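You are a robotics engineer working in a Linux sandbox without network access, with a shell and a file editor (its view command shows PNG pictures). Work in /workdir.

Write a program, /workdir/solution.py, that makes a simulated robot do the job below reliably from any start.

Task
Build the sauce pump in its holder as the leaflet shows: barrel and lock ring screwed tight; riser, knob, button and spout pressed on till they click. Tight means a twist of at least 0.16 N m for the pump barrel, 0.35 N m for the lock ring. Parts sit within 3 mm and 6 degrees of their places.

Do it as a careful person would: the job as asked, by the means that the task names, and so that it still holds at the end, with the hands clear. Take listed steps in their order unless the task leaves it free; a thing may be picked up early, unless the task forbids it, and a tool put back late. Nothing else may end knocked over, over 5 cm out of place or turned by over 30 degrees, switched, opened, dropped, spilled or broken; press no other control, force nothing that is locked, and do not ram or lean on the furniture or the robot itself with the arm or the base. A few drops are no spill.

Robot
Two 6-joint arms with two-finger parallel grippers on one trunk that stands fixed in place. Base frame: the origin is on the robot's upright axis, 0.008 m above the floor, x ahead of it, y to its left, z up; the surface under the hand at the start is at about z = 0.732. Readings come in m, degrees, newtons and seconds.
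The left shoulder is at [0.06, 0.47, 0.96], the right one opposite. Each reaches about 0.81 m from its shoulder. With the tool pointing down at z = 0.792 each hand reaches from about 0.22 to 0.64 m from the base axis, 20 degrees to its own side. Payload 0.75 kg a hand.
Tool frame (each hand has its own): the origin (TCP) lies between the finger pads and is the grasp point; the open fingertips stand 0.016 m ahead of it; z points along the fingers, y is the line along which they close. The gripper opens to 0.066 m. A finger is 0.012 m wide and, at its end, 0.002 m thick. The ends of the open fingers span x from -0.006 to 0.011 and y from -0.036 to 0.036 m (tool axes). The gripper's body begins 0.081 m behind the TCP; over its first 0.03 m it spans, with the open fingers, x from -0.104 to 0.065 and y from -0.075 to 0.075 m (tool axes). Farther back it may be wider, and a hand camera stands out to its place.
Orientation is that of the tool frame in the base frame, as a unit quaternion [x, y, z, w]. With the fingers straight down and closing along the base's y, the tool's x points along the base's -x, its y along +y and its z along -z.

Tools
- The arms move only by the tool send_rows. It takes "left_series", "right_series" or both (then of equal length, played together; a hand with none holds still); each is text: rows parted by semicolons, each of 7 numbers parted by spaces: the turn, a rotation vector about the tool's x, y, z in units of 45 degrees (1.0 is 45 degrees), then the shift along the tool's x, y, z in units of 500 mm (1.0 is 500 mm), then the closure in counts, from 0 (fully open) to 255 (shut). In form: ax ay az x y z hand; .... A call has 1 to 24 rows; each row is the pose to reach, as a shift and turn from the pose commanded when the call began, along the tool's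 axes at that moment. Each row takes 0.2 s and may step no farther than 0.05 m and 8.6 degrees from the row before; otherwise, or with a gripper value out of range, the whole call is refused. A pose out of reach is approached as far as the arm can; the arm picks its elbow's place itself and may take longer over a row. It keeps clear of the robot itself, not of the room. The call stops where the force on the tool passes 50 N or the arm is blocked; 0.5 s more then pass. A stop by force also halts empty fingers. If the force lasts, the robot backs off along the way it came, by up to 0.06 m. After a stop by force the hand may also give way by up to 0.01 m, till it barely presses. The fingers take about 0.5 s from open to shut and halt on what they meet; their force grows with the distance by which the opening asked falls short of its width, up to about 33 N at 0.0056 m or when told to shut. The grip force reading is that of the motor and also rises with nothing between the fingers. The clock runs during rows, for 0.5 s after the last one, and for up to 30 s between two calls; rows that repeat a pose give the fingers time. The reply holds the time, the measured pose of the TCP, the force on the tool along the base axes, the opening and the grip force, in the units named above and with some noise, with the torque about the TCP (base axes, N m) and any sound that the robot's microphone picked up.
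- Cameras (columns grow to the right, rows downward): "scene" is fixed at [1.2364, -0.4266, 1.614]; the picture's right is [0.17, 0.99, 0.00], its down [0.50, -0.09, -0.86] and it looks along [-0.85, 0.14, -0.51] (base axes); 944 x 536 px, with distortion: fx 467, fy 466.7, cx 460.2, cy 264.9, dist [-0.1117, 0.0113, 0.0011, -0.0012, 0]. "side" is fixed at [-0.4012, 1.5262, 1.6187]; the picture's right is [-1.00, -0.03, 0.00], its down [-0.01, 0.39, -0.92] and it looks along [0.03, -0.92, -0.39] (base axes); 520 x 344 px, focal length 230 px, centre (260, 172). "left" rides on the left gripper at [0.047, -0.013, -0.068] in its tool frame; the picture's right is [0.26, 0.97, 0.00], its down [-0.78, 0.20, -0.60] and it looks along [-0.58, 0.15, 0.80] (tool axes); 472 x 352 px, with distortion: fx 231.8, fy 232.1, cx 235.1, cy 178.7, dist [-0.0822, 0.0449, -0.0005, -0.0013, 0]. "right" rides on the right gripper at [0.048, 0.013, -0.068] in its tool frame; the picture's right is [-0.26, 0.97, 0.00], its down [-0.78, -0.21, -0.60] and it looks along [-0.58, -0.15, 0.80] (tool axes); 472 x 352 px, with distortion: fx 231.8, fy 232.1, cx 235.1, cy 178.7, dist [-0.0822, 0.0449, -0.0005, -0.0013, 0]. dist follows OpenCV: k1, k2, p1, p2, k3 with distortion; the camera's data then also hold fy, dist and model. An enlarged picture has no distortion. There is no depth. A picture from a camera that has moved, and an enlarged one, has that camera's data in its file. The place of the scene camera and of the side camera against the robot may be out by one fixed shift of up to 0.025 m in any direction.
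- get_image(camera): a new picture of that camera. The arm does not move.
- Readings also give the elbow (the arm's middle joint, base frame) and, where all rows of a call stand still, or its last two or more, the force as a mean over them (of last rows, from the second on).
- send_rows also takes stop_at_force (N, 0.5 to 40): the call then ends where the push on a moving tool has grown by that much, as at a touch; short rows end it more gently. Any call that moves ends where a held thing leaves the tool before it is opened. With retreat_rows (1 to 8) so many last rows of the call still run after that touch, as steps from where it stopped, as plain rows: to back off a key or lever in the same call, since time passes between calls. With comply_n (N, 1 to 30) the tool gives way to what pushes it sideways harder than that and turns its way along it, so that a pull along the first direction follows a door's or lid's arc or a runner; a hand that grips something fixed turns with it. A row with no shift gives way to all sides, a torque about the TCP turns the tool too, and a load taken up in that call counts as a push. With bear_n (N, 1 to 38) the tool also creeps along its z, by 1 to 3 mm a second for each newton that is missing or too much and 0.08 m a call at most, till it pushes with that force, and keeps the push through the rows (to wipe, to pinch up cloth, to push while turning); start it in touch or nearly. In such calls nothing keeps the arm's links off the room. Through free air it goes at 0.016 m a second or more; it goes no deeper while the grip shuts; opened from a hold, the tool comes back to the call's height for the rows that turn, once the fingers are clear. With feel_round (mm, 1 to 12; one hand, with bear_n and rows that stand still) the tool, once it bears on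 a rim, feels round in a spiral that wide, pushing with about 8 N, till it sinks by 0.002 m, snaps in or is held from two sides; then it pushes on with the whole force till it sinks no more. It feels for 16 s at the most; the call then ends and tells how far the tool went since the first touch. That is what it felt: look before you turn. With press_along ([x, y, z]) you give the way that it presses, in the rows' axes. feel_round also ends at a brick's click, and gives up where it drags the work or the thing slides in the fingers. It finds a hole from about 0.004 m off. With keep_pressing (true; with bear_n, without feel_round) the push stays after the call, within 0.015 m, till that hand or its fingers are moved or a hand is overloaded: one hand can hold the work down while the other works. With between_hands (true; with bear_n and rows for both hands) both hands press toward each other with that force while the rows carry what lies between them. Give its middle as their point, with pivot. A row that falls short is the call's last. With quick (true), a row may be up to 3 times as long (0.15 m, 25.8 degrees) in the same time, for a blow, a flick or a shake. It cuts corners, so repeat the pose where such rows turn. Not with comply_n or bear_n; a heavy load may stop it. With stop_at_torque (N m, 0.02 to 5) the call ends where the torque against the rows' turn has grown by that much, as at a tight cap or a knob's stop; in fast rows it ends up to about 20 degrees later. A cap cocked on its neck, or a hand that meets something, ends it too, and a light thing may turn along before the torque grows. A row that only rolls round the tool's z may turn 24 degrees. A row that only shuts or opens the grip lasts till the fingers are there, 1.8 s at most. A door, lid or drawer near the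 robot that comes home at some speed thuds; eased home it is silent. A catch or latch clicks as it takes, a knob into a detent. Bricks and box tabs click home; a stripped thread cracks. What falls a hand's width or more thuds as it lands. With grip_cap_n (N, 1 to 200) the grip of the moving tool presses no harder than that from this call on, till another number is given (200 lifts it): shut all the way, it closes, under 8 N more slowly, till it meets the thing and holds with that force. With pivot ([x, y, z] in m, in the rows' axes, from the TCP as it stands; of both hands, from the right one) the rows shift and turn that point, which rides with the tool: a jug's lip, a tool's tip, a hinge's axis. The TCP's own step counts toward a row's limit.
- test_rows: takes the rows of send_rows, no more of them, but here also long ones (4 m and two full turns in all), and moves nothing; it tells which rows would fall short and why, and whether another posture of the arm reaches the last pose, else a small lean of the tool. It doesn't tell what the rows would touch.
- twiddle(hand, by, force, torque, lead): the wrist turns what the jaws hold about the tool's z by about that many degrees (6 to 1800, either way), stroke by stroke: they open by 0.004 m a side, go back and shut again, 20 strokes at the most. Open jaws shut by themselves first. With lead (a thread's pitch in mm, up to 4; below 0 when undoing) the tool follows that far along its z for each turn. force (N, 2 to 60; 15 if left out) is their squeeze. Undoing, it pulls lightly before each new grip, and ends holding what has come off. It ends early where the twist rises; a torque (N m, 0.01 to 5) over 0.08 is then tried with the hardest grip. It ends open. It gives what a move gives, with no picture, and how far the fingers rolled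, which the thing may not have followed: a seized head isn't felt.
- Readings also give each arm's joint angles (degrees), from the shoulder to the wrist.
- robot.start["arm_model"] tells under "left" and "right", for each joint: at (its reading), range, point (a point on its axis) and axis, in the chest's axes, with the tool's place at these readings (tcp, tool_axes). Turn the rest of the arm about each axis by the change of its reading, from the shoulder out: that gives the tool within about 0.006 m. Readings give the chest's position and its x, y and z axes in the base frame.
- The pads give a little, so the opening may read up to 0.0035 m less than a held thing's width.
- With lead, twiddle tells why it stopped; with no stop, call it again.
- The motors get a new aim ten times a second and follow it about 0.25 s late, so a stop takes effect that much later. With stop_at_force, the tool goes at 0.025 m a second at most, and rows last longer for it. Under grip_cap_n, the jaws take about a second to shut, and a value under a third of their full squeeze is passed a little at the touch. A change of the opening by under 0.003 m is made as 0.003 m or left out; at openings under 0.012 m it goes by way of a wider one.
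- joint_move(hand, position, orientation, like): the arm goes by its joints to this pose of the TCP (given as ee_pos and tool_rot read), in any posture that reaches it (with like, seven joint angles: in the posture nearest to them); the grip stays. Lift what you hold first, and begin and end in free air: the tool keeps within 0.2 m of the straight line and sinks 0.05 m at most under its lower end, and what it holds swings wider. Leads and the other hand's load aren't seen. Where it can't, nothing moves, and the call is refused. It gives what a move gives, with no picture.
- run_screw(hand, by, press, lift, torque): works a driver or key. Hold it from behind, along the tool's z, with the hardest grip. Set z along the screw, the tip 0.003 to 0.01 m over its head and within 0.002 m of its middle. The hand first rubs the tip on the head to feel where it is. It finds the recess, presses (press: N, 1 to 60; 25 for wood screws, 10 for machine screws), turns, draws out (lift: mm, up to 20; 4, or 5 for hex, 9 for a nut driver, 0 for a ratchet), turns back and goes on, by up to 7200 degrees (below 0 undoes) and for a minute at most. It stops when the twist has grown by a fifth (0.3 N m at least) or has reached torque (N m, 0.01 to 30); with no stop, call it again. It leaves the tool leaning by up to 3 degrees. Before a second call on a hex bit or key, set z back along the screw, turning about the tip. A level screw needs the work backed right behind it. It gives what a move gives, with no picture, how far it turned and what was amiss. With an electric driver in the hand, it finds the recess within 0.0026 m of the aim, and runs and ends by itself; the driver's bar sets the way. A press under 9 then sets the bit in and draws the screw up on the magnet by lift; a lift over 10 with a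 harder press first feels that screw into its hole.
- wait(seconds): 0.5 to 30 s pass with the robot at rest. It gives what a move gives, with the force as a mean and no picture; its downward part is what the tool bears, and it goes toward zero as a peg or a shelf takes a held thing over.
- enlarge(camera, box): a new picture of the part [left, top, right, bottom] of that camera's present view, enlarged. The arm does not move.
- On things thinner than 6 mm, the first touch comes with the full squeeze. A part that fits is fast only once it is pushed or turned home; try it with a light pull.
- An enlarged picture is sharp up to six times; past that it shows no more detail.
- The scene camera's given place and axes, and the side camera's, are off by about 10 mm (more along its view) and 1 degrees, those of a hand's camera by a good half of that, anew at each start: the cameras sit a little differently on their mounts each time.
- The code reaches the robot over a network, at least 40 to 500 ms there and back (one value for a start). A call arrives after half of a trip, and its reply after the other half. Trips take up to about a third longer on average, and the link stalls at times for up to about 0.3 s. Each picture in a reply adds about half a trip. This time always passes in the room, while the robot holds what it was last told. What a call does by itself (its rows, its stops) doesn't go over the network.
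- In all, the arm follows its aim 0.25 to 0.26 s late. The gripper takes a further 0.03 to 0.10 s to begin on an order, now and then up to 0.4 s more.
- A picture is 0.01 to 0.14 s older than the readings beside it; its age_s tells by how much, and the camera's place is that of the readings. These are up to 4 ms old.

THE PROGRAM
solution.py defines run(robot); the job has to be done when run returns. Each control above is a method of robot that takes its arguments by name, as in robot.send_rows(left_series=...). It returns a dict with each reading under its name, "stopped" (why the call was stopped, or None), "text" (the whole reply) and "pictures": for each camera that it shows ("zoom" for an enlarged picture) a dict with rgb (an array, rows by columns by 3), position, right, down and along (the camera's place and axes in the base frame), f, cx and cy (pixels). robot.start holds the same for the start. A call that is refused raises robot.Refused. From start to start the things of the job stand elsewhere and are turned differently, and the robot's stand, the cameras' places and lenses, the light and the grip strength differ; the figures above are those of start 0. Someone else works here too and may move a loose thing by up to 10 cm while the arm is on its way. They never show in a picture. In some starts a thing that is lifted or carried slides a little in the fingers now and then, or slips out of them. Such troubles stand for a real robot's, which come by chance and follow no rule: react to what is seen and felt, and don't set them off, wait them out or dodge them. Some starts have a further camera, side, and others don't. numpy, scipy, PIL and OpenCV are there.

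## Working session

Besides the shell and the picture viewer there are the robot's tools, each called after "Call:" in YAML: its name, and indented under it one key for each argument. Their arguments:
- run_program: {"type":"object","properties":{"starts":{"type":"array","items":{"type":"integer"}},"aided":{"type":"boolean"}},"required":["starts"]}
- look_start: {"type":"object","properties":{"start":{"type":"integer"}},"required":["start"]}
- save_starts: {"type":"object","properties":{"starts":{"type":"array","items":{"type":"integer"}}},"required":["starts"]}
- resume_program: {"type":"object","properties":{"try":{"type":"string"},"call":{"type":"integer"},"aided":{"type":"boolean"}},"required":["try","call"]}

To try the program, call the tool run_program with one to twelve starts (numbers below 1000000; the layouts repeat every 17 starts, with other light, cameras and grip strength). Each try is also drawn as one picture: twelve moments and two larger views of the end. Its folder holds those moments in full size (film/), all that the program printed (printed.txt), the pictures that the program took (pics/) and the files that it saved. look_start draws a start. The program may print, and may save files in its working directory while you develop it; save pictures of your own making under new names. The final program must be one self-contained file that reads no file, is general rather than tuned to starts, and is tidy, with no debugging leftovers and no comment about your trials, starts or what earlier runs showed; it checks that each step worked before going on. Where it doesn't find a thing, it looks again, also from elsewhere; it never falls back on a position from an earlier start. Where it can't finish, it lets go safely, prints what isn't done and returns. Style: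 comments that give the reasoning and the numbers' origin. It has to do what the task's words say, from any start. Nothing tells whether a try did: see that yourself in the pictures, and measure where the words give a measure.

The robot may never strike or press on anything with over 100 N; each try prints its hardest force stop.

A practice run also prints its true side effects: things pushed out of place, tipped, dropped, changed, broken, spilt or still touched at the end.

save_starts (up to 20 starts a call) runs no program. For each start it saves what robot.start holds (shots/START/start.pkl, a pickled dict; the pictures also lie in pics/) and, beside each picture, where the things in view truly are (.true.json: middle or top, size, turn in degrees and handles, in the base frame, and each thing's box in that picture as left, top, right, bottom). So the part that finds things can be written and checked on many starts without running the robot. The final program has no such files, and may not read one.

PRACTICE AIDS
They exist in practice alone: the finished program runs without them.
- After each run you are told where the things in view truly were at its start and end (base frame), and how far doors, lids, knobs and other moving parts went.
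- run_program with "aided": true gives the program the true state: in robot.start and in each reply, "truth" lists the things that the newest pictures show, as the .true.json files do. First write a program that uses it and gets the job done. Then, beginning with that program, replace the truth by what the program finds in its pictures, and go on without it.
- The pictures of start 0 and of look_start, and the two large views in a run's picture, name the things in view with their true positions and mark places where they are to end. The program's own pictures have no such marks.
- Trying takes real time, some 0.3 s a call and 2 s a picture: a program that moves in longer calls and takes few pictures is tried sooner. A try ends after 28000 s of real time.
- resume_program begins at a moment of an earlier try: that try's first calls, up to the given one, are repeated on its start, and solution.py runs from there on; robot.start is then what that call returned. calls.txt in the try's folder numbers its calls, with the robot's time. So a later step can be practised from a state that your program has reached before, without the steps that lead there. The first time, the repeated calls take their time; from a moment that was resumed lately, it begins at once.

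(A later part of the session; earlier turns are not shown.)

View /workdir/tmp/all_scene_a.png

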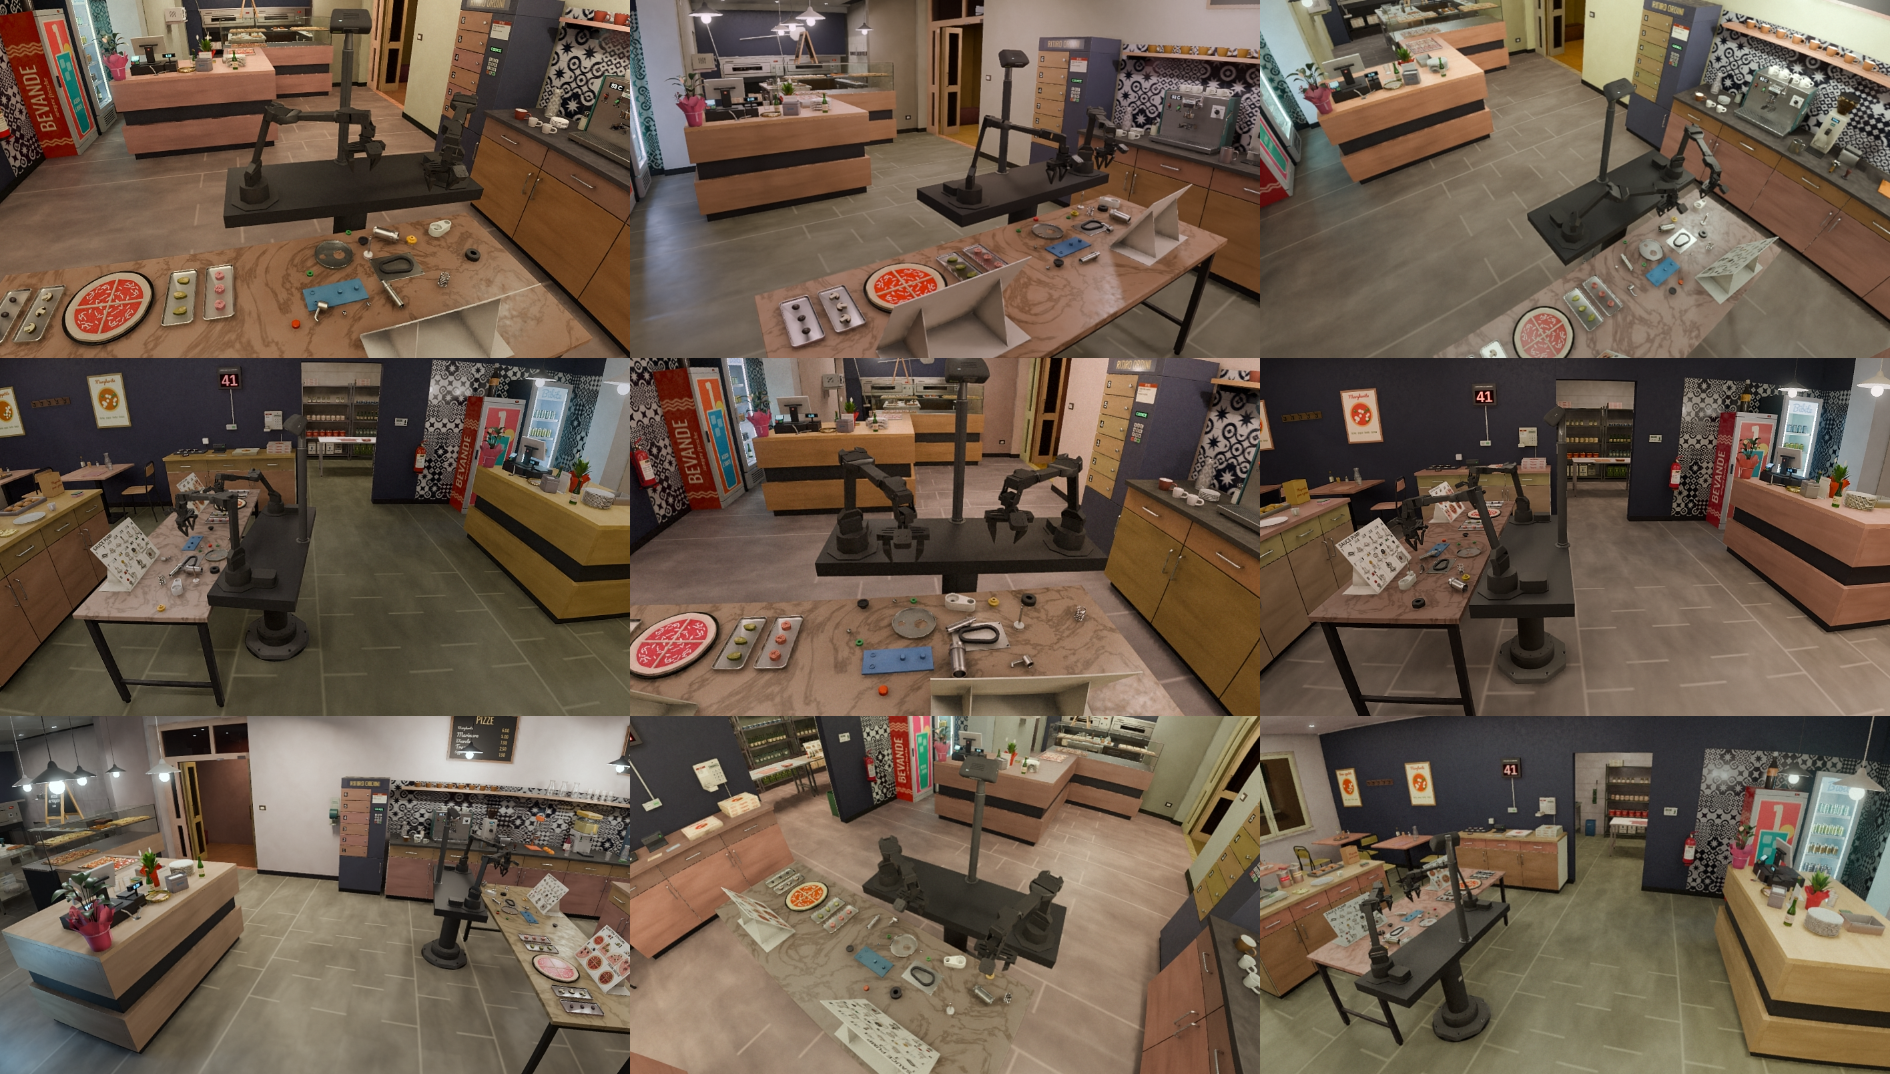

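View /workdir/tmp/all_scene_b.png

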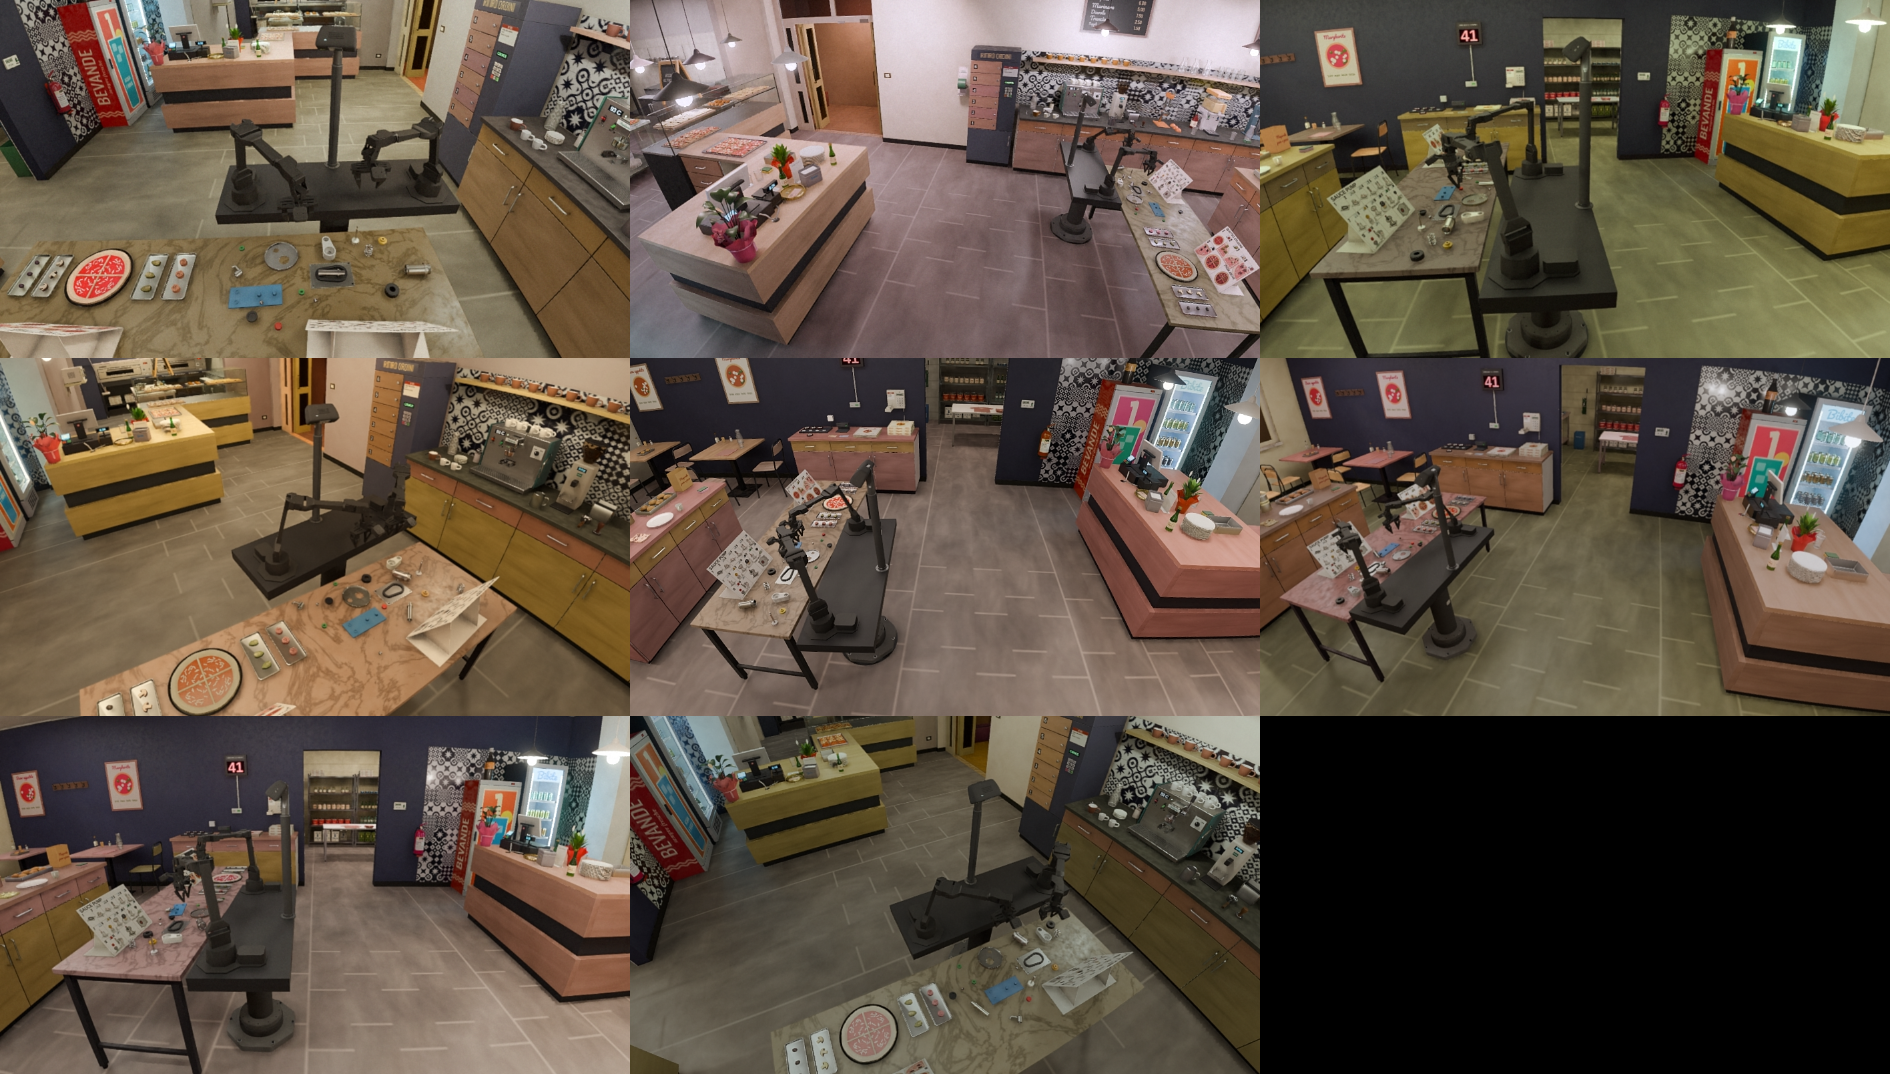

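```bash
cd /workdir; cat > tmp/tab.py <<'E'
import json,glob,collections
D=collections.defaultdict(list)
for i in range(17):
    seen={}
    for f in sorted(glob.glob(f'/workdir/shots/{i}/pics/*.true.json')):
        for x in json.load(open(f))['things']:
            seen[(x['name'],tuple(x['centre']))]=x
    for (n,c),x in seen.items(): D[n].append((i,x))
for n,l in D.items():
    print(n,l[0][1]['size'])
    print('   ',' '.join(f"{i}:({x['centre'][0]:.2f},{x['centre'][1]:.2f},y{x['yaw']:.0f}"+(f",t{x['tilt']}" if x['tilt'] else '')+")" for i,x in l))
E
python3 tmp/tab.py
```

```text
valve block [0.112, 0.056, 0.034]
    0:(0.31,0.31,y107) 1:(0.37,0.32,y-160) 2:(0.34,0.46,y86) 3:(0.42,0.46,y-66) 4:(0.33,-0.04,y70) 5:(0.59,0.27,y-100) 6:(0.33,0.12,y147) 7:(0.35,0.15,y-64) 8:(0.31,0.05,y79) 9:(0.33,-0.08,y-172) 10:(0.31,-0.09,y78) 11:(0.35,-0.08,y-169) 12:(0.35,0.16,y91) 13:(0.45,0.20,y-169) 14:(0.40,0.38,y-12) 15:(0.44,0.13,y-175) 16:(0.37,0.22,y-174)
valve ball [0.016, 0.016, 0.016]
    0:(0.62,-0.13,y30) 0:(0.64,-0.22,y-135) 1:(0.62,-0.51,y-11) 1:(0.47,-0.42,y-49) 2:(0.34,-0.36,y-137) 2:(0.55,0.07,y-60) 3:(0.34,-0.14,y-179) 3:(0.48,-0.01,y97) 4:(0.45,-0.42,y-127) 4:(0.30,-0.28,y42) 5:(0.52,0.05,y45) 5:(0.56,-0.12,y167) 6:(0.69,-0.18,y-163) 7:(0.37,-0.04,y-123) 7:(0.44,-0.27,y-52) 8:(0.37,-0.37,y-35,t67) 8:(0.52,-0.12,y-116) 9:(0.58,-0.36,y154) 9:(0.57,-0.15,y12) 10:(0.36,-0.47,y-161) 10:(0.58,-0.46,y149) 11:(0.33,-0.46,y150) 12:(0.33,-0.41,y46) 12:(0.72,-0.36,y-154) 13:(0.42,-0.38,y129) 13:(0.58,-0.15,y-141) 14:(0.54,-0.05,y4) 15:(0.65,-0.16,y-8) 15:(0.61,-0.08,y-56) 16:(0.48,-0.07,y67)
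return spring [0.034, 0.034, 0.045]
    0:(0.58,0.16,y159) 1:(0.39,0.10,y63) 2:(0.59,0.20,y-46) 3:(0.53,0.41,y-74) 4:(0.42,0.38,y138) 5:(0.35,0.14,y123) 6:(0.52,0.29,y164) 7:(0.41,0.45,y103) 8:(0.55,0.17,y-98) 9:(0.36,0.10,y-36) 10:(0.38,0.04,y-23) 11:(0.49,0.13,y71) 12:(0.73,0.28,y34) 13:(0.59,0.10,y54) 14:(0.55,0.26,y8) 15:(0.65,0.20,y157) 16:(0.40,0.30,y-105)
piston [0.035, 0.035, 0.106]
    0:(0.40,-0.06,y-65) 1:(0.31,0.12,y-115) 2:(0.45,0.34,y13) 3:(0.34,0.38,y-61) 4:(0.45,0.15,y158) 5:(0.62,0.17,y170) 6:(0.39,0.23,y126) 7:(0.58,0.24,y-44) 8:(0.51,0.09,y20) 9:(0.29,0.05,y-24) 10:(0.45,0.07,y-131) 11:(0.59,0.00,y-140) 12:(0.50,0.21,y-104) 13:(0.41,0.40,y-79) 14:(0.45,0.25,y-152) 15:(0.49,0.27,y12) 16:(0.60,-0.06,y-12)
rod guide [0.042, 0.042, 0.024]
    0:(0.35,0.15,y177) 1:(0.35,0.02,y40) 2:(0.31,0.20,y-73) 3:(0.42,0.63,y-86) 4:(0.32,0.09,y-134) 5:(0.30,0.22,y-91) 6:(0.65,0.09,y29) 7:(0.33,0.34,y128) 8:(0.41,0.17,y-103) 9:(0.30,0.18,y175) 10:(0.26,0.09,y-172) 11:(0.41,0.16,y19) 12:(0.62,0.10,y-77) 13:(0.40,0.31,y29) 14:(0.61,0.14,y41) 15:(0.55,0.15,y-95) 16:(0.58,0.13,y-50)
pump lid [0.15, 0.15, 0.014]
    0:(0.37,-0.19,y-90) 1:(0.40,-0.26,y-97) 2:(0.38,-0.11,y178) 3:(0.34,0.09,y173) 4:(0.42,-0.21,y-93) 5:(0.37,-0.11,y-71) 6:(0.44,-0.22,y96) 7:(0.38,-0.14,y-95) 8:(0.37,-0.25,y88) 9:(0.35,-0.29,y-145) 10:(0.38,-0.35,y79) 11:(0.39,-0.32,y-139) 12:(0.40,-0.21,y-93) 13:(0.40,-0.23,y-102) 14:(0.38,-0.12,y103) 15:(0.40,-0.25,y-82) 16:(0.35,-0.18,y148)
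portion ring [0.024, 0.024, 0.009]
    0:(0.25,-0.09,y17) 0:(0.45,-0.29,y-92) 1:(0.32,-0.37,y12) 1:(0.35,-0.04,y-12) 2:(0.24,-0.19,y-87) 2:(0.43,-0.22,y175) 3:(0.47,0.04,y-35) 3:(0.38,-0.04,y-107) 4:(0.30,-0.21,y44) 4:(0.50,-0.38,y-108) 5:(0.38,-0.28,y13) 5:(0.48,-0.26,y-152) 6:(0.39,-0.40,y-5) 6:(0.33,-0.27,y-50) 7:(0.37,-0.26,y-135) 7:(0.39,0.02,y172) 8:(0.48,-0.39,y-99) 8:(0.37,-0.37,y-76) 9:(0.53,-0.21,y-99) 9:(0.30,-0.47,y-168) 10:(0.33,-0.59,y-146) 10:(0.56,-0.64,y-152) 11:(0.44,-0.61,y170) 12:(0.27,-0.23,y-4) 12:(0.45,-0.46,y-132) 13:(0.37,-0.43,y-78) 14:(0.36,-0.34,y-86) 14:(0.40,-0.25,y-156) 15:(0.32,-0.54,y-85) 16:(0.32,-0.37,y98) 16:(0.44,-0.34,y167)
pump barrel [0.054, 0.054, 0.101]
    0:(0.31,0.05,y-131,t86) 1:(0.52,0.17,y8,t86) 2:(0.33,0.09,y69,t86) 3:(0.40,0.30,y-176,t86) 4:(0.60,-0.08,y-1,t86) 5:(0.31,0.32,y146,t86) 6:(0.29,0.34,y70,t86) 7:(0.45,0.34,y76,t86) 8:(0.41,0.09,y-168,t86) 9:(0.47,0.29,y-96,t86) 10:(0.37,0.23,y-160,t86) 11:(0.45,0.00,y92,t86) 12:(0.45,0.10,y-162,t86) 13:(0.65,0.27,y9,t86) 14:(0.35,0.12,y12,t86) 15:(0.33,-0.04,y-61,t86) 16:(0.33,0.06,y21,t86)
riser pipe [0.032, 0.032, 0.109]
    0:(0.59,-0.04,y12,t87) 1:(0.67,-0.30,y-95,t87) 2:(0.36,-0.29,y-10,t87) 3:(0.51,0.30,y148,t84) 4:(0.44,-0.05,y-144,t87) 5:(0.60,-0.05,y33,t81) 6:(0.35,-0.08,y-60,t87) 7:(0.33,-0.40,y0,t87) 8:(0.71,-0.29,y-154,t87) 9:(0.46,-0.08,y168,t90) 10:(0.43,-0.08,y-17,t92) 11:(0.36,-0.54,y-6,t87) 12:(0.65,-0.07,y-53,t87) 13:(0.39,-0.05,y170,t87) 14:(0.60,-0.06,y-119,t90) 15:(0.36,-0.45,y18,t87) 16:(0.59,-0.40,y24,t87)
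lock ring [0.057, 0.057, 0.022]
    0:(0.48,0.35,y-135) 1:(0.39,0.22,y177) 2:(0.51,0.26,y-152) 3:(0.28,0.26,y-123) 4:(0.32,0.22,y-34) 5:(0.45,0.46,y114) 6:(0.46,0.15,y-100) 7:(0.63,-0.02,y142) 8:(0.63,0.02,y146) 9:(0.56,0.15,y112) 10:(0.58,-0.02,y-62) 11:(0.52,0.24,y43) 12:(0.34,-0.07,y-98) 13:(0.63,-0.05,y125) 14:(0.42,0.48,y146) 15:(0.62,0.07,y-95) 16:(0.32,0.32,y17)
pump knob [0.042, 0.042, 0.023]
    0:(0.32,-0.05,y-128) 1:(0.62,-0.45,y-88) 2:(0.64,-0.22,y58) 3:(0.53,-0.29,y23) 4:(0.32,-0.40,y-94) 5:(0.47,-0.41,y-5) 6:(0.77,-0.41,y149) 7:(0.55,-0.39,y-97) 8:(0.65,-0.10,y60) 9:(0.63,-0.39,y-158) 10:(0.77,-0.47,y119) 11:(0.64,-0.15,y115) 12:(0.35,-0.35,y-29) 13:(0.27,-0.35,y116) 14:(0.32,-0.29,y-83) 15:(0.57,-0.16,y-141) 16:(0.47,-0.49,y-155)
colour button [0.026, 0.026, 0.015]
    0:(0.65,-0.37,y115) 1:(0.28,-0.20,y-137) 2:(0.63,-0.13,y-15) 3:(0.43,-0.03,y128) 4:(0.68,-0.29,y57) 5:(0.60,-0.32,y-90) 6:(0.32,-0.32,y124) 7:(0.68,-0.16,y121) 8:(0.48,-0.47,y-101) 9:(0.67,-0.30,y88) 10:(0.36,-0.52,y115) 11:(0.52,-0.49,y161) 12:(0.54,-0.14,y54) 13:(0.37,-0.51,y109) 14:(0.41,-0.30,y-72) 15:(0.39,-0.37,y69) 16:(0.67,-0.13,y91)
spout [0.069, 0.027, 0.034]
    0:(0.62,-0.29,y-27,t90) 1:(0.55,0.01,y-179,t90) 2:(0.51,-0.39,y1,t90) 3:(0.64,0.17,y-101,t90) 4:(0.61,0.11,y-75,t90) 5:(0.57,0.14,y104,t180) 6:(0.60,-0.12,y120,t90) 7:(0.28,-0.29,y-7,t90) 8:(0.51,-0.33,y-61,t90) 9:(0.42,-0.48,y-137,t90) 10:(0.57,-0.18,y122,t90) 11:(0.52,-0.68,y-172,t90) 12:(0.27,-0.49,y-153,t90) 13:(0.58,-0.26,y-76,t90) 14:(0.45,0.04,y14,t90) 15:(0.64,-0.31,y-105,t72) 16:(0.72,-0.26,y-124,t90)
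drying board [0.21, 0.09, 0.022]
    1:(0.55,-0.29,y-92) 2:(0.53,-0.16,y-90) 3:(0.57,-0.06,y-83) 4:(0.57,-0.26,y-87) 6:(0.59,-0.30,y-84) 7:(0.54,-0.23,y-95) 8:(0.59,-0.31,y-88) 9:(0.54,-0.39,y-87) 10:(0.55,-0.47,y-91) 11:(0.60,-0.44,y-87) 12:(0.55,-0.29,y-95) 13:(0.56,-0.30,y-84) 14:(0.57,-0.15,y-91) 16:(0.56,-0.22,y-90)
pump leaflet [0.42, 0.193, 0.265]
    5:(0.80,0.17,y-88) 16:(0.73,0.20,y-91)
```

Call:
look_start:
  start: 5

```text
time_s: 0.0
left_ee_pos: [0.4712, 0.3306, 0.9808]
left_tool_rot: [0.0, 1.0, 0.002, -0.006]
left_ft_force: [0.3, 0.3, -0.4]
left_moment: [0.01, 0.01, 0.01]
left_finger_gap: 0.066
left_grip_force: 0.1
left_joint angles: [18.7, 16.2, 0.0, 83.6, 0.1, 81.0, 18.6]
left_elbow: [0.1929, 0.4251, 1.2309]
right_ee_pos: [0.2804, -0.075, 1.0625]
right_tool_rot: [-0.001, 1.0, -0.005, -0.003]
right_ft_force: [0.0, 0.6, 0.1]
right_moment: [0.03, 0.0, -0.01]
right_finger_gap: 0.066
right_grip_force: 0.0
right_joint angles: [60.8, 19.8, 0.0, 62.5, 0.1, 98.4, 60.7]
right_elbow: [0.1371, -0.3321, 1.2221]
chest position: [-0.0001, -0.0, 0.96]
chest axes: [[1.0, 0.0, 0.0], [0.0, 1.0, 0.0], [0.0, 0.0, 1.0]]
pictures: runs/002_start5/pics/000_scene.png, runs/002_start5/pics/000_right.png, runs/002_start5/pics/000_left.png, runs/002_start5/pics/000_side.png
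```

```bash
cd /workdir; cat > solution.py <<'E'
import numpy as np, cv2, pickle
from scipy.spatial.transform import Rotation as Rot
def run(robot):
    s=robot.start
    print([a for a in dir(robot) if not a.startswith('_')])
    # look at leaflet with left camera
    def show(r):
        print(r['text'])
    R=Rot.from_quat([0,1,0,0])
    R=Rot.from_euler('y',-20,degrees=True)*R
    r=robot.joint_move(hand='left',position=[0.50,0.15,1.02],orientation=list(R.as_quat()))
    show(r)
    r=robot.get_image(camera='left'); show(r)
    print(r.keys())
    for x0 in (60,160,260):
      for y0 in (60,140,220):
        r=robot.enlarge(camera='left',box=[x0,y0,x0+130,y0+100])
        p=r['pictures']['zoom']
        print({k:(v if k!='rgb' else v.shape) for k,v in p.items()})
E
```

```text
(no output)
```

Call:
run_program:
  starts: [0]
  aided: true

```text
start 0: the program ran to its end; ended at 4 s after 11 calls; force stops 0; side effects: none; picture: runs/003_start0/film.png
truly, at the start (base frame, m): valve block middle [0.311, 0.306, 0.749], turned 107.0 degrees; valve ball middle [0.617, -0.13, 0.74], turned 30.0 degrees; valve ball middle [0.635, -0.217, 0.74], turned -135.0 degrees; return spring middle [0.582, 0.163, 0.754], turned 159.0 degrees; piston middle [0.398, -0.056, 0.785], turned -65.0 degrees; rod guide middle [0.35, 0.151, 0.744], turned 177.0 degrees; pump lid middle [0.369, -0.186, 0.739], turned -90.0 degrees; portion ring middle [0.251, -0.091, 0.736], turned 17.0 degrees; portion ring middle [0.447, -0.294, 0.736], turned -92.0 degrees; pump barrel middle [0.311, 0.051, 0.757], turned -131.0 degrees; riser pipe middle [0.595, -0.039, 0.747], turned 12.0 degrees; lock ring middle [0.484, 0.354, 0.743], turned -135.0 degrees; pump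 knob middle [0.324, -0.052, 0.743], turned -128.0 degrees; colour button middle [0.645, -0.374, 0.739], turned 115.0 degrees; spout middle [0.619, -0.291, 0.746], turned -27.0 degrees
truly, at the end (base frame, m): valve block middle [0.311, 0.306, 0.749], turned 107.0 degrees; valve ball middle [0.617, -0.13, 0.74], turned 30.0 degrees; valve ball middle [0.635, -0.217, 0.74], turned -135.0 degrees; return spring middle [0.582, 0.163, 0.754], turned 159.0 degrees; piston middle [0.398, -0.056, 0.785], turned -65.0 degrees; rod guide middle [0.35, 0.151, 0.744], turned 177.0 degrees; pump lid middle [0.369, -0.186, 0.739], turned -90.0 degrees; portion ring middle [0.251, -0.091, 0.736], turned 17.0 degrees; portion ring middle [0.447, -0.294, 0.736], turned -92.0 degrees; pump barrel middle [0.311, 0.051, 0.757], turned -131.0 degrees; riser pipe middle [0.595, -0.039, 0.747], turned 12.0 degrees; lock ring middle [0.484, 0.354, 0.743], turned -135.0 degrees; pump knob middle [0.324, -0.052, 0.743], turned -128.0 degrees; colour button middle [0.645, -0.374, 0.739], turned 115.0 degrees; spout middle [0.619, -0.291, 0.746], turned -27.0 degrees; pump leaflet middle [0.798, 0.024, 0.864], turned -87.0 degrees
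1, 97.5, 60.8]
right_elbow: [0.1369, -0.333, 1.222]
chest position: [0.0001, -0.0, 0.96]
chest axes: [[1.0, 0.0, 0.0], [0.0, 1.0, 0.0], [0.0, 0.0, 1.0]]
taken
dict_keys(['stopped', 'text', 'taken', 'truth', 'pictures'])
{'position': array([0.4293, 0.1365, 1.0608]), 'right': array([-0.2359,  0.9689, -0.0749]), 'down': array([0.5433, 0.1955, 0.8165]), 'along': array([ 0.8057,  0.152 , -0.5724]), 'f': 782.0, 'cx': 617.9, 'cy': 413.9, 'age_s': 0.032, 'rgb': (351, 472, 3)}
{'position': array([0.4293, 0.1365, 1.0608]), 'right': array([-0.2359,  0.9689, -0.0749]), 'down': array([0.5433, 0.1955, 0.8165]), 'along': array([ 0.8057,  0.152 , -0.5724]), 'f': 787.7, 'cx': 620.1, 'cy': 135.3, 'age_s': 0.049, 'rgb': (351, 472, 3)}
{'position': array([0.4293, 0.1365, 1.0608]), 'right': array([-0.2359,  0.9689, -0.0749]), 'down': array([0.5433, 0.1955, 0.8165]), 'along': array([ 0.8057,  0.152 , -0.5724]), 'f': 774.4, 'cx': 614.5, 'cy': -138.6, 'age_s': 0.038, 'rgb': (351, 472, 3)}
{'position': array([0.4293, 0.1365, 1.0608]), 'right': array([-0.2359,  0.9689, -0.0749]), 'down': array([0.5433, 0.1955, 0.8165]), 'along': array([ 0.8057,  0.152 , -0.5724]), 'f': 791.6, 'cx': 270.9, 'cy': 414.4, 'age_s': 0.031, 'rgb': (351, 472, 3)}
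{'position': array([0.4293, 0.1365, 1.0608]), 'right': array([-0.2359,  0.9689, -0.0749]), 'down': array([0.5433, 0.1955, 0.8165]), 'along': array([ 0.8057,  0.152 , -0.5724]), 'f': 805.0, 'cx': 271.5, 'cy': 135.3, 'age_s': 0.051, 'rgb': (351, 472, 3)}
{'position': array([0.4293, 0.1365, 1.0608]), 'right': array([-0.2359,  0.9689, -0.0749]), 'down': array([0.5433, 0.1955, 0.8165]), 'along': array([ 0.8057,  0.152 , -0.5724]), 'f': 780.7, 'cx': 270.4, 'cy': -139.4, 'age_s': 0.043, 'rgb': (351, 472, 3)}
{'position': array([0.4293, 0.1365, 1.0608]), 'right': array([-0.2359,  0.9689, -0.075 ]), 'down': array([0.5433, 0.1955, 0.8165]), 'along': array([ 0.8057,  0.152 , -0.5724]), 'f': 778.8, 'cx': -76.7, 'cy': 413.6, 'age_s': 0.023, 'rgb': (351, 472, 3)}
{'position': array([0.4293, 0.1365, 1.0608]), 'right': array([-0.2359,  0.9689, -0.075 ]), 'down': array([0.5433, 0.1955, 0.8165]), 'along': array([ 0.8057,  0.152 , -0.5724]), 'f': 787.7, 'cx': -79.2, 'cy': 135.3, 'age_s': 0.033, 'rgb': (351, 472, 3)}
{'position': array([0.4293, 0.1365, 1.0608]), 'right': array([-0.2359,  0.9689, -0.075 ]), 'down': array([0.5433, 0.1955, 0.8165]), 'along': array([ 0.8057,  0.152 , -0.5724]), 'f': 769.4, 'cx': -73.9, 'cy': -137.6, 'age_s': 0.025, 'rgb': (351, 472, 3)}
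```

```bash
cd /workdir; ls -R runs/003_start0 | head -60; head -30 runs/003_start0/printed.txt; cat runs/003_start0/calls.txt
```

```text
runs/003_start0:
calls.txt
film
film.png
pics
printed.txt
solution.py

runs/003_start0/film:
00_0s.png
01_0s.png
02_0s.png
03_0s.png
04_0s.png
05_0s.png
06_4s.png
07_4s.png
08_4s.png
09_4s.png
10_4s.png
11_4s.png

runs/003_start0/pics:
000_left.json
000_left.png
000_right.json
000_right.png
000_scene.json
000_scene.png
000_side.json
000_side.png
002_left.json
002_left.png
003_zoom.json
003_zoom.png
004_zoom.json
004_zoom.png
005_zoom.json
005_zoom.png
006_zoom.json
006_zoom.png
007_zoom.json
007_zoom.png
008_zoom.json
008_zoom.png
009_zoom.json
009_zoom.png
010_zoom.json
010_zoom.png
011_zoom.json
011_zoom.png
['Refused', 'start']
time_s: 1.4
left_ee_pos: [0.4958, 0.1503, 1.012]
left_tool_rot: [0.004, 0.987, 0.004, 0.163]
left_ft_force: [-6.7, 4.9, -2.4]
left_moment: [0.02, 0.08, 0.02]
left_finger_gap: 0.066
left_grip_force: 0.0
left_joint angles: [40.8, 27.4, 0.0, 62.1, -12.7, 76.6, 41.7]
left_elbow: [0.2049, 0.345, 1.199]
right_ee_pos: [0.2804, -0.0757, 1.0575]
right_tool_rot: [0.0, 1.0, -0.007, -0.002]
right_ft_force: [-2.5, -3.8, -4.3]
right_moment: [0.18, -0.04, -0.03]
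right_finger_gap: 0.066
right_grip_force: 0.0
right_joint angles: [60.8, 19.7, 0.0, 63.7, -0.1, 97.5, 60.8]
right_elbow: [0.1369, -0.333, 1.222]
chest position: [0.0001, -0.0, 0.96]
chest axes: [[1.0, 0.0, 0.0], [0.0, 1.0, 0.0], [0.0, 0.0, 1.0]]
taken
dict_keys(['stopped', 'text', 'taken', 'truth', 'pictures'])
{'position': array([0.4293, 0.1365, 1.0608]), 'right': array([-0.2359,  0.9689, -0.0749]), 'down': array([0.5433, 0.1955, 0.8165]), 'along': array([ 0.8057,  0.152 , -0.5724]), 'f': 782.0, 'cx': 617.9, 'cy': 413.9, 'age_s': 0.032, 'rgb': (351, 472, 3)}
{'position': array([0.4293, 0.1365, 1.0608]), 'right': array([-0.2359,  0.9689, -0.0749]), 'down': array([0.5433, 0.1955, 0.8165]), 'along': array([ 0.8057,  0.152 , -0.5724]), 'f': 787.7, 'cx': 620.1, 'cy': 135.3, 'age_s': 0.049, 'rgb': (351, 472, 3)}
{'position': array([0.4293, 0.1365, 1.0608]), 'right': array([-0.2359,  0.9689, -0.0749]), 'down': array([0.5433, 0.1955, 0.8165]), 'along': array([ 0.8057,  0.152 , -0.5724]), 'f': 774.4, 'cx': 614.5, 'cy': -138.6, 'age_s': 0.038, 'rgb': (351, 472, 3)}
{'position': array([0.4293, 0.1365, 1.0608]), 'right': array([-0.2359,  0.9689, -0.0749]), 'down': array([0.5433, 0.1955, 0.8165]), 'along': array([ 0.8057,  0.152 , -0.5724]), 'f': 791.6, 'cx': 270.9, 'cy': 414.4, 'age_s': 0.031, 'rgb': (351, 472, 3)}
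{'position': array([0.4293, 0.1365, 1.0608]), 'right': array([-0.2359,  0.9689, -0.0749]), 'down': array([0.5433, 0.1955, 0.8165]), 'along': array([ 0.8057,  0.152 , -0.5724]), 'f': 805.0, 'cx': 271.5, 'cy': 135.3, 'age_s': 0.051, 'rgb': (351, 472, 3)}
{'position': array([0.4293, 0.1365, 1.0608]), 'right': array([-0.2359,  0.9689, -0.0749]), 'down': array([0.5433, 0.1955, 0.8165]), 'along': array([ 0.8057,  0.152 , -0.5724]), 'f': 780.7, 'cx': 270.4, 'cy': -139.4, 'age_s': 0.043, 'rgb': (351, 472, 3)}
{'position': array([0.4293, 0.1365, 1.0608]), 'right': array([-0.2359,  0.9689, -0.075 ]), 'down': array([0.5433, 0.1955, 0.8165]), 'along': array([ 0.8057,  0.152 , -0.5724]), 'f': 778.8, 'cx': -76.7, 'cy': 413.6, 'age_s': 0.023, 'rgb': (351, 472, 3)}
{'position': array([0.4293, 0.1365, 1.0608]), 'right': array([-0.2359,  0.9689, -0.075 ]), 'down': array([0.5433, 0.1955, 0.8165]), 'along': array([ 0.8057,  0.152 , -0.5724]), 'f': 787.7, 'cx': -79.2, 'cy': 135.3, 'age_s': 0.033, 'rgb': (351, 472, 3)}
1 1.4 s joint_move
2 1.6 s get_image
3 1.9 s enlarge
4 2.1 s enlarge
5 2.4 s enlarge
6 2.7 s enlarge
7 3.0 s enlarge
8 3.3 s enlarge
9 3.6 s enlarge
10 3.9 s enlarge
11 4.1 s enlarge
```

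View /workdir/runs/003_start0/film.png

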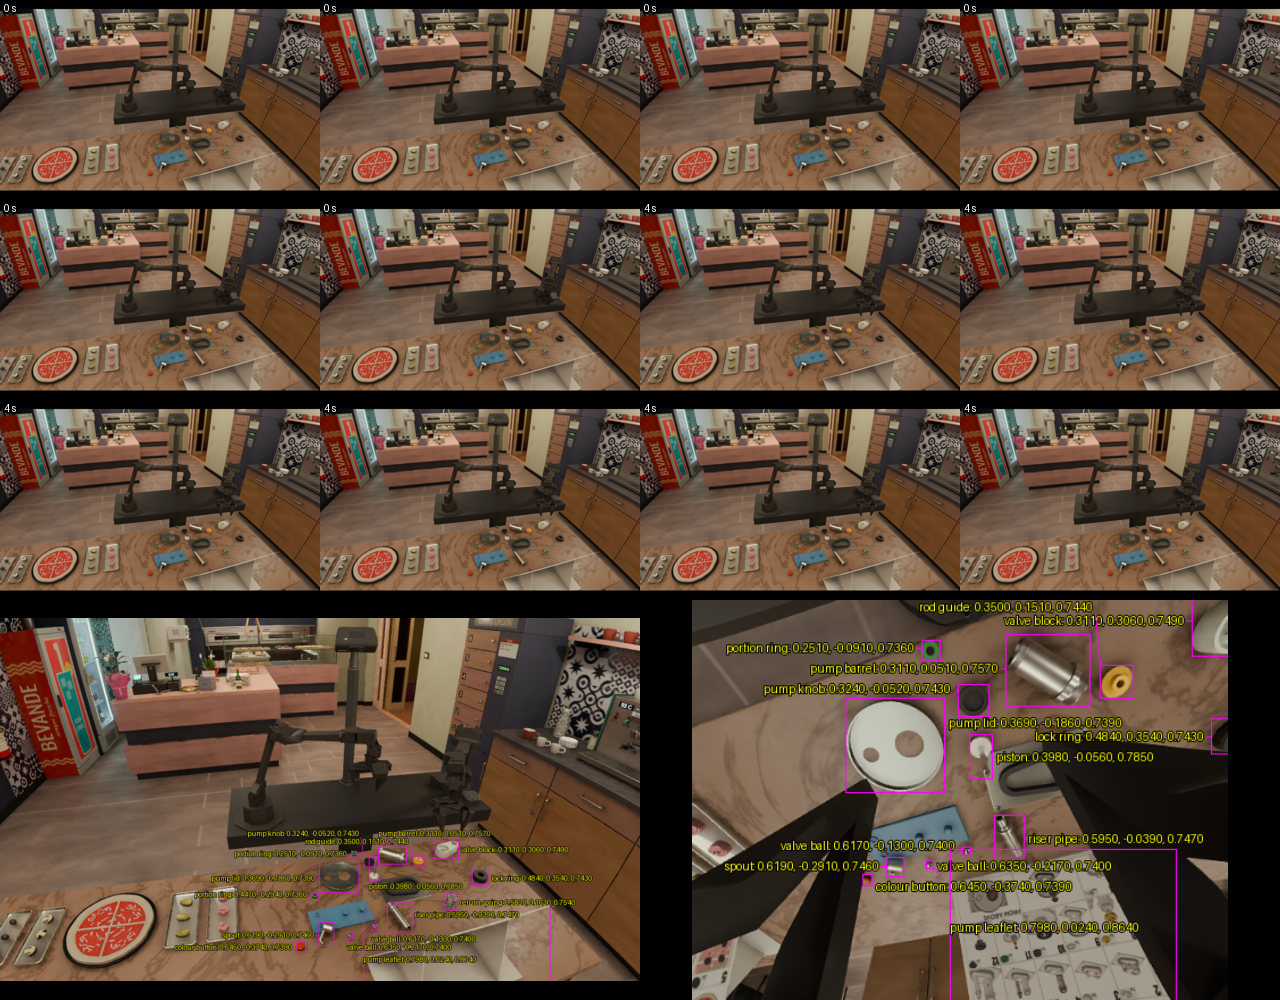

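View /workdir/runs/003_start0/pics/002_left.png

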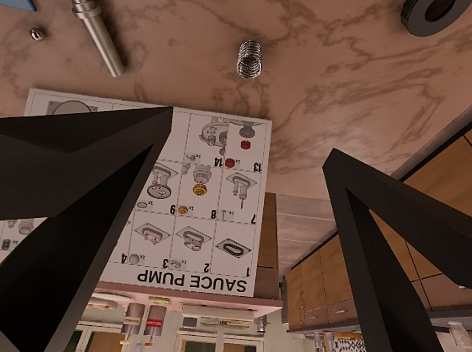

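```bash
cd /workdir; cat > solution.py <<'E'
import numpy as np, cv2, pickle, os
from scipy.spatial.transform import Rotation as Rot
def run(robot):
    print(os.getcwd())
    R=Rot.from_euler('y',-35,degrees=True)*Rot.from_quat([0,1,0,0])
    r=robot.joint_move(hand='right',position=[0.35,-0.3,1.05],orientation=[0,1,0,0])
    out=[]
    for y in (0.16,0.06,-0.04,-0.14):
        r=robot.joint_move(hand='left',position=[0.56,y,1.02],orientation=list(R.as_quat()))
        r=robot.get_image(camera='left'); out.append(r['pictures']['left'])
        for x0 in (160,240):
          for y0 in (30,90,150,210):
            r=robot.enlarge(camera='left',box=[x0,y0,x0+100,y0+75])
            out.append(r['pictures']['zoom'])
    pickle.dump(out,open('leaf.pkl','wb'))
E
```

```text
(no output)
```

Call:
run_program:
  starts: [0]

```text
start 0: the program crashed; ended at 10 s after 22 calls; force stops 0; side effects: none; picture: runs/004_start0/film.png
truly, at the start (base frame, m): valve block middle [0.311, 0.306, 0.749], turned 107.0 degrees; valve ball middle [0.617, -0.13, 0.74], turned 30.0 degrees; valve ball middle [0.635, -0.217, 0.74], turned -135.0 degrees; return spring middle [0.582, 0.163, 0.754], turned 159.0 degrees; piston middle [0.398, -0.056, 0.785], turned -65.0 degrees; rod guide middle [0.35, 0.151, 0.744], turned 177.0 degrees; pump lid middle [0.369, -0.186, 0.739], turned -90.0 degrees; portion ring middle [0.251, -0.091, 0.736], turned 17.0 degrees; portion ring middle [0.447, -0.294, 0.736], turned -92.0 degrees; pump barrel middle [0.311, 0.051, 0.757], turned -131.0 degrees; riser pipe middle [0.595, -0.039, 0.747], turned 12.0 degrees; lock ring middle [0.484, 0.354, 0.743], turned -135.0 degrees; pump knob middle [0.324, -0.052, 0.743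], turned -128.0 degrees; colour button middle [0.645, -0.374, 0.739], turned 115.0 degrees; spout middle [0.619, -0.291, 0.746], turned -27.0 degrees
truly, at the end (base frame, m): valve block middle [0.311, 0.306, 0.749], turned 107.0 degrees; valve ball middle [0.617, -0.13, 0.74], turned 30.0 degrees; valve ball middle [0.635, -0.217, 0.74], turned -135.0 degrees; return spring middle [0.582, 0.163, 0.754], turned 159.0 degrees; piston middle [0.398, -0.056, 0.785], turned -65.0 degrees; rod guide middle [0.35, 0.151, 0.744], turned 177.0 degrees; pump lid middle [0.369, -0.186, 0.739], turned -90.0 degrees; portion ring middle [0.251, -0.091, 0.736], turned 17.0 degrees; portion ring middle [0.447, -0.294, 0.736], turned -92.0 degrees; pump barrel middle [0.311, 0.051, 0.757], turned -131.0 degrees; riser pipe middle [0.595, -0.039, 0.747], turned 12.0 degrees; lock ring middle [0.484, 0.354, 0.743], turned -135.0 degrees; pump knob middle [0.324, -0.052, 0.743], turned -128.0 degrees; colour button middle [0.645, -0.374, 0.739], turned 115.0 degrees; spout middle [0.619, -0.291, 0.746], turned -27.0 degrees; pump leaflet middle [0.798, 0.024, 0.864], turned -87.0 degrees
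/workdir/runs/004_start0
Traceback (most recent call last):
  File "solution.py", line 9, in run
    r=robot.joint_move(hand='left',position=[0.56,y,1.02],orientation=list(R.as_quat()))
Refused: it found no way there; nothing moved
```

```bash
cd /workdir; ls runs/004_start0/pics | grep png | tr '\n' ' '; python3 -c "
import cv2,numpy as np,glob
fs=sorted(glob.glob('runs/004_start0/pics/0*_zoom.png'))
ims=[cv2.resize(cv2.imread(f),(472,352))[::-1,::-1] for f in fs]
for k in range(2):
    a=ims[k*8:k*8+8]
    g=np.vstack([np.hstack([a[4+j],a[j]]) for j in (3,2,1,0)])
    cv2.imwrite(f'tmp/leaf{k}.png',g)
"
```

```text
000_left.png 000_right.png 000_scene.png 000_side.png 003_left.png 004_zoom.png 005_zoom.png 006_zoom.png 007_zoom.png 008_zoom.png 009_zoom.png 010_zoom.png 012_zoom.png 014_left.png 015_zoom.png 016_zoom.png 017_zoom.png 018_zoom.png 019_zoom.png 020_zoom.png 021_zoom.png 022_zoom.png 
```

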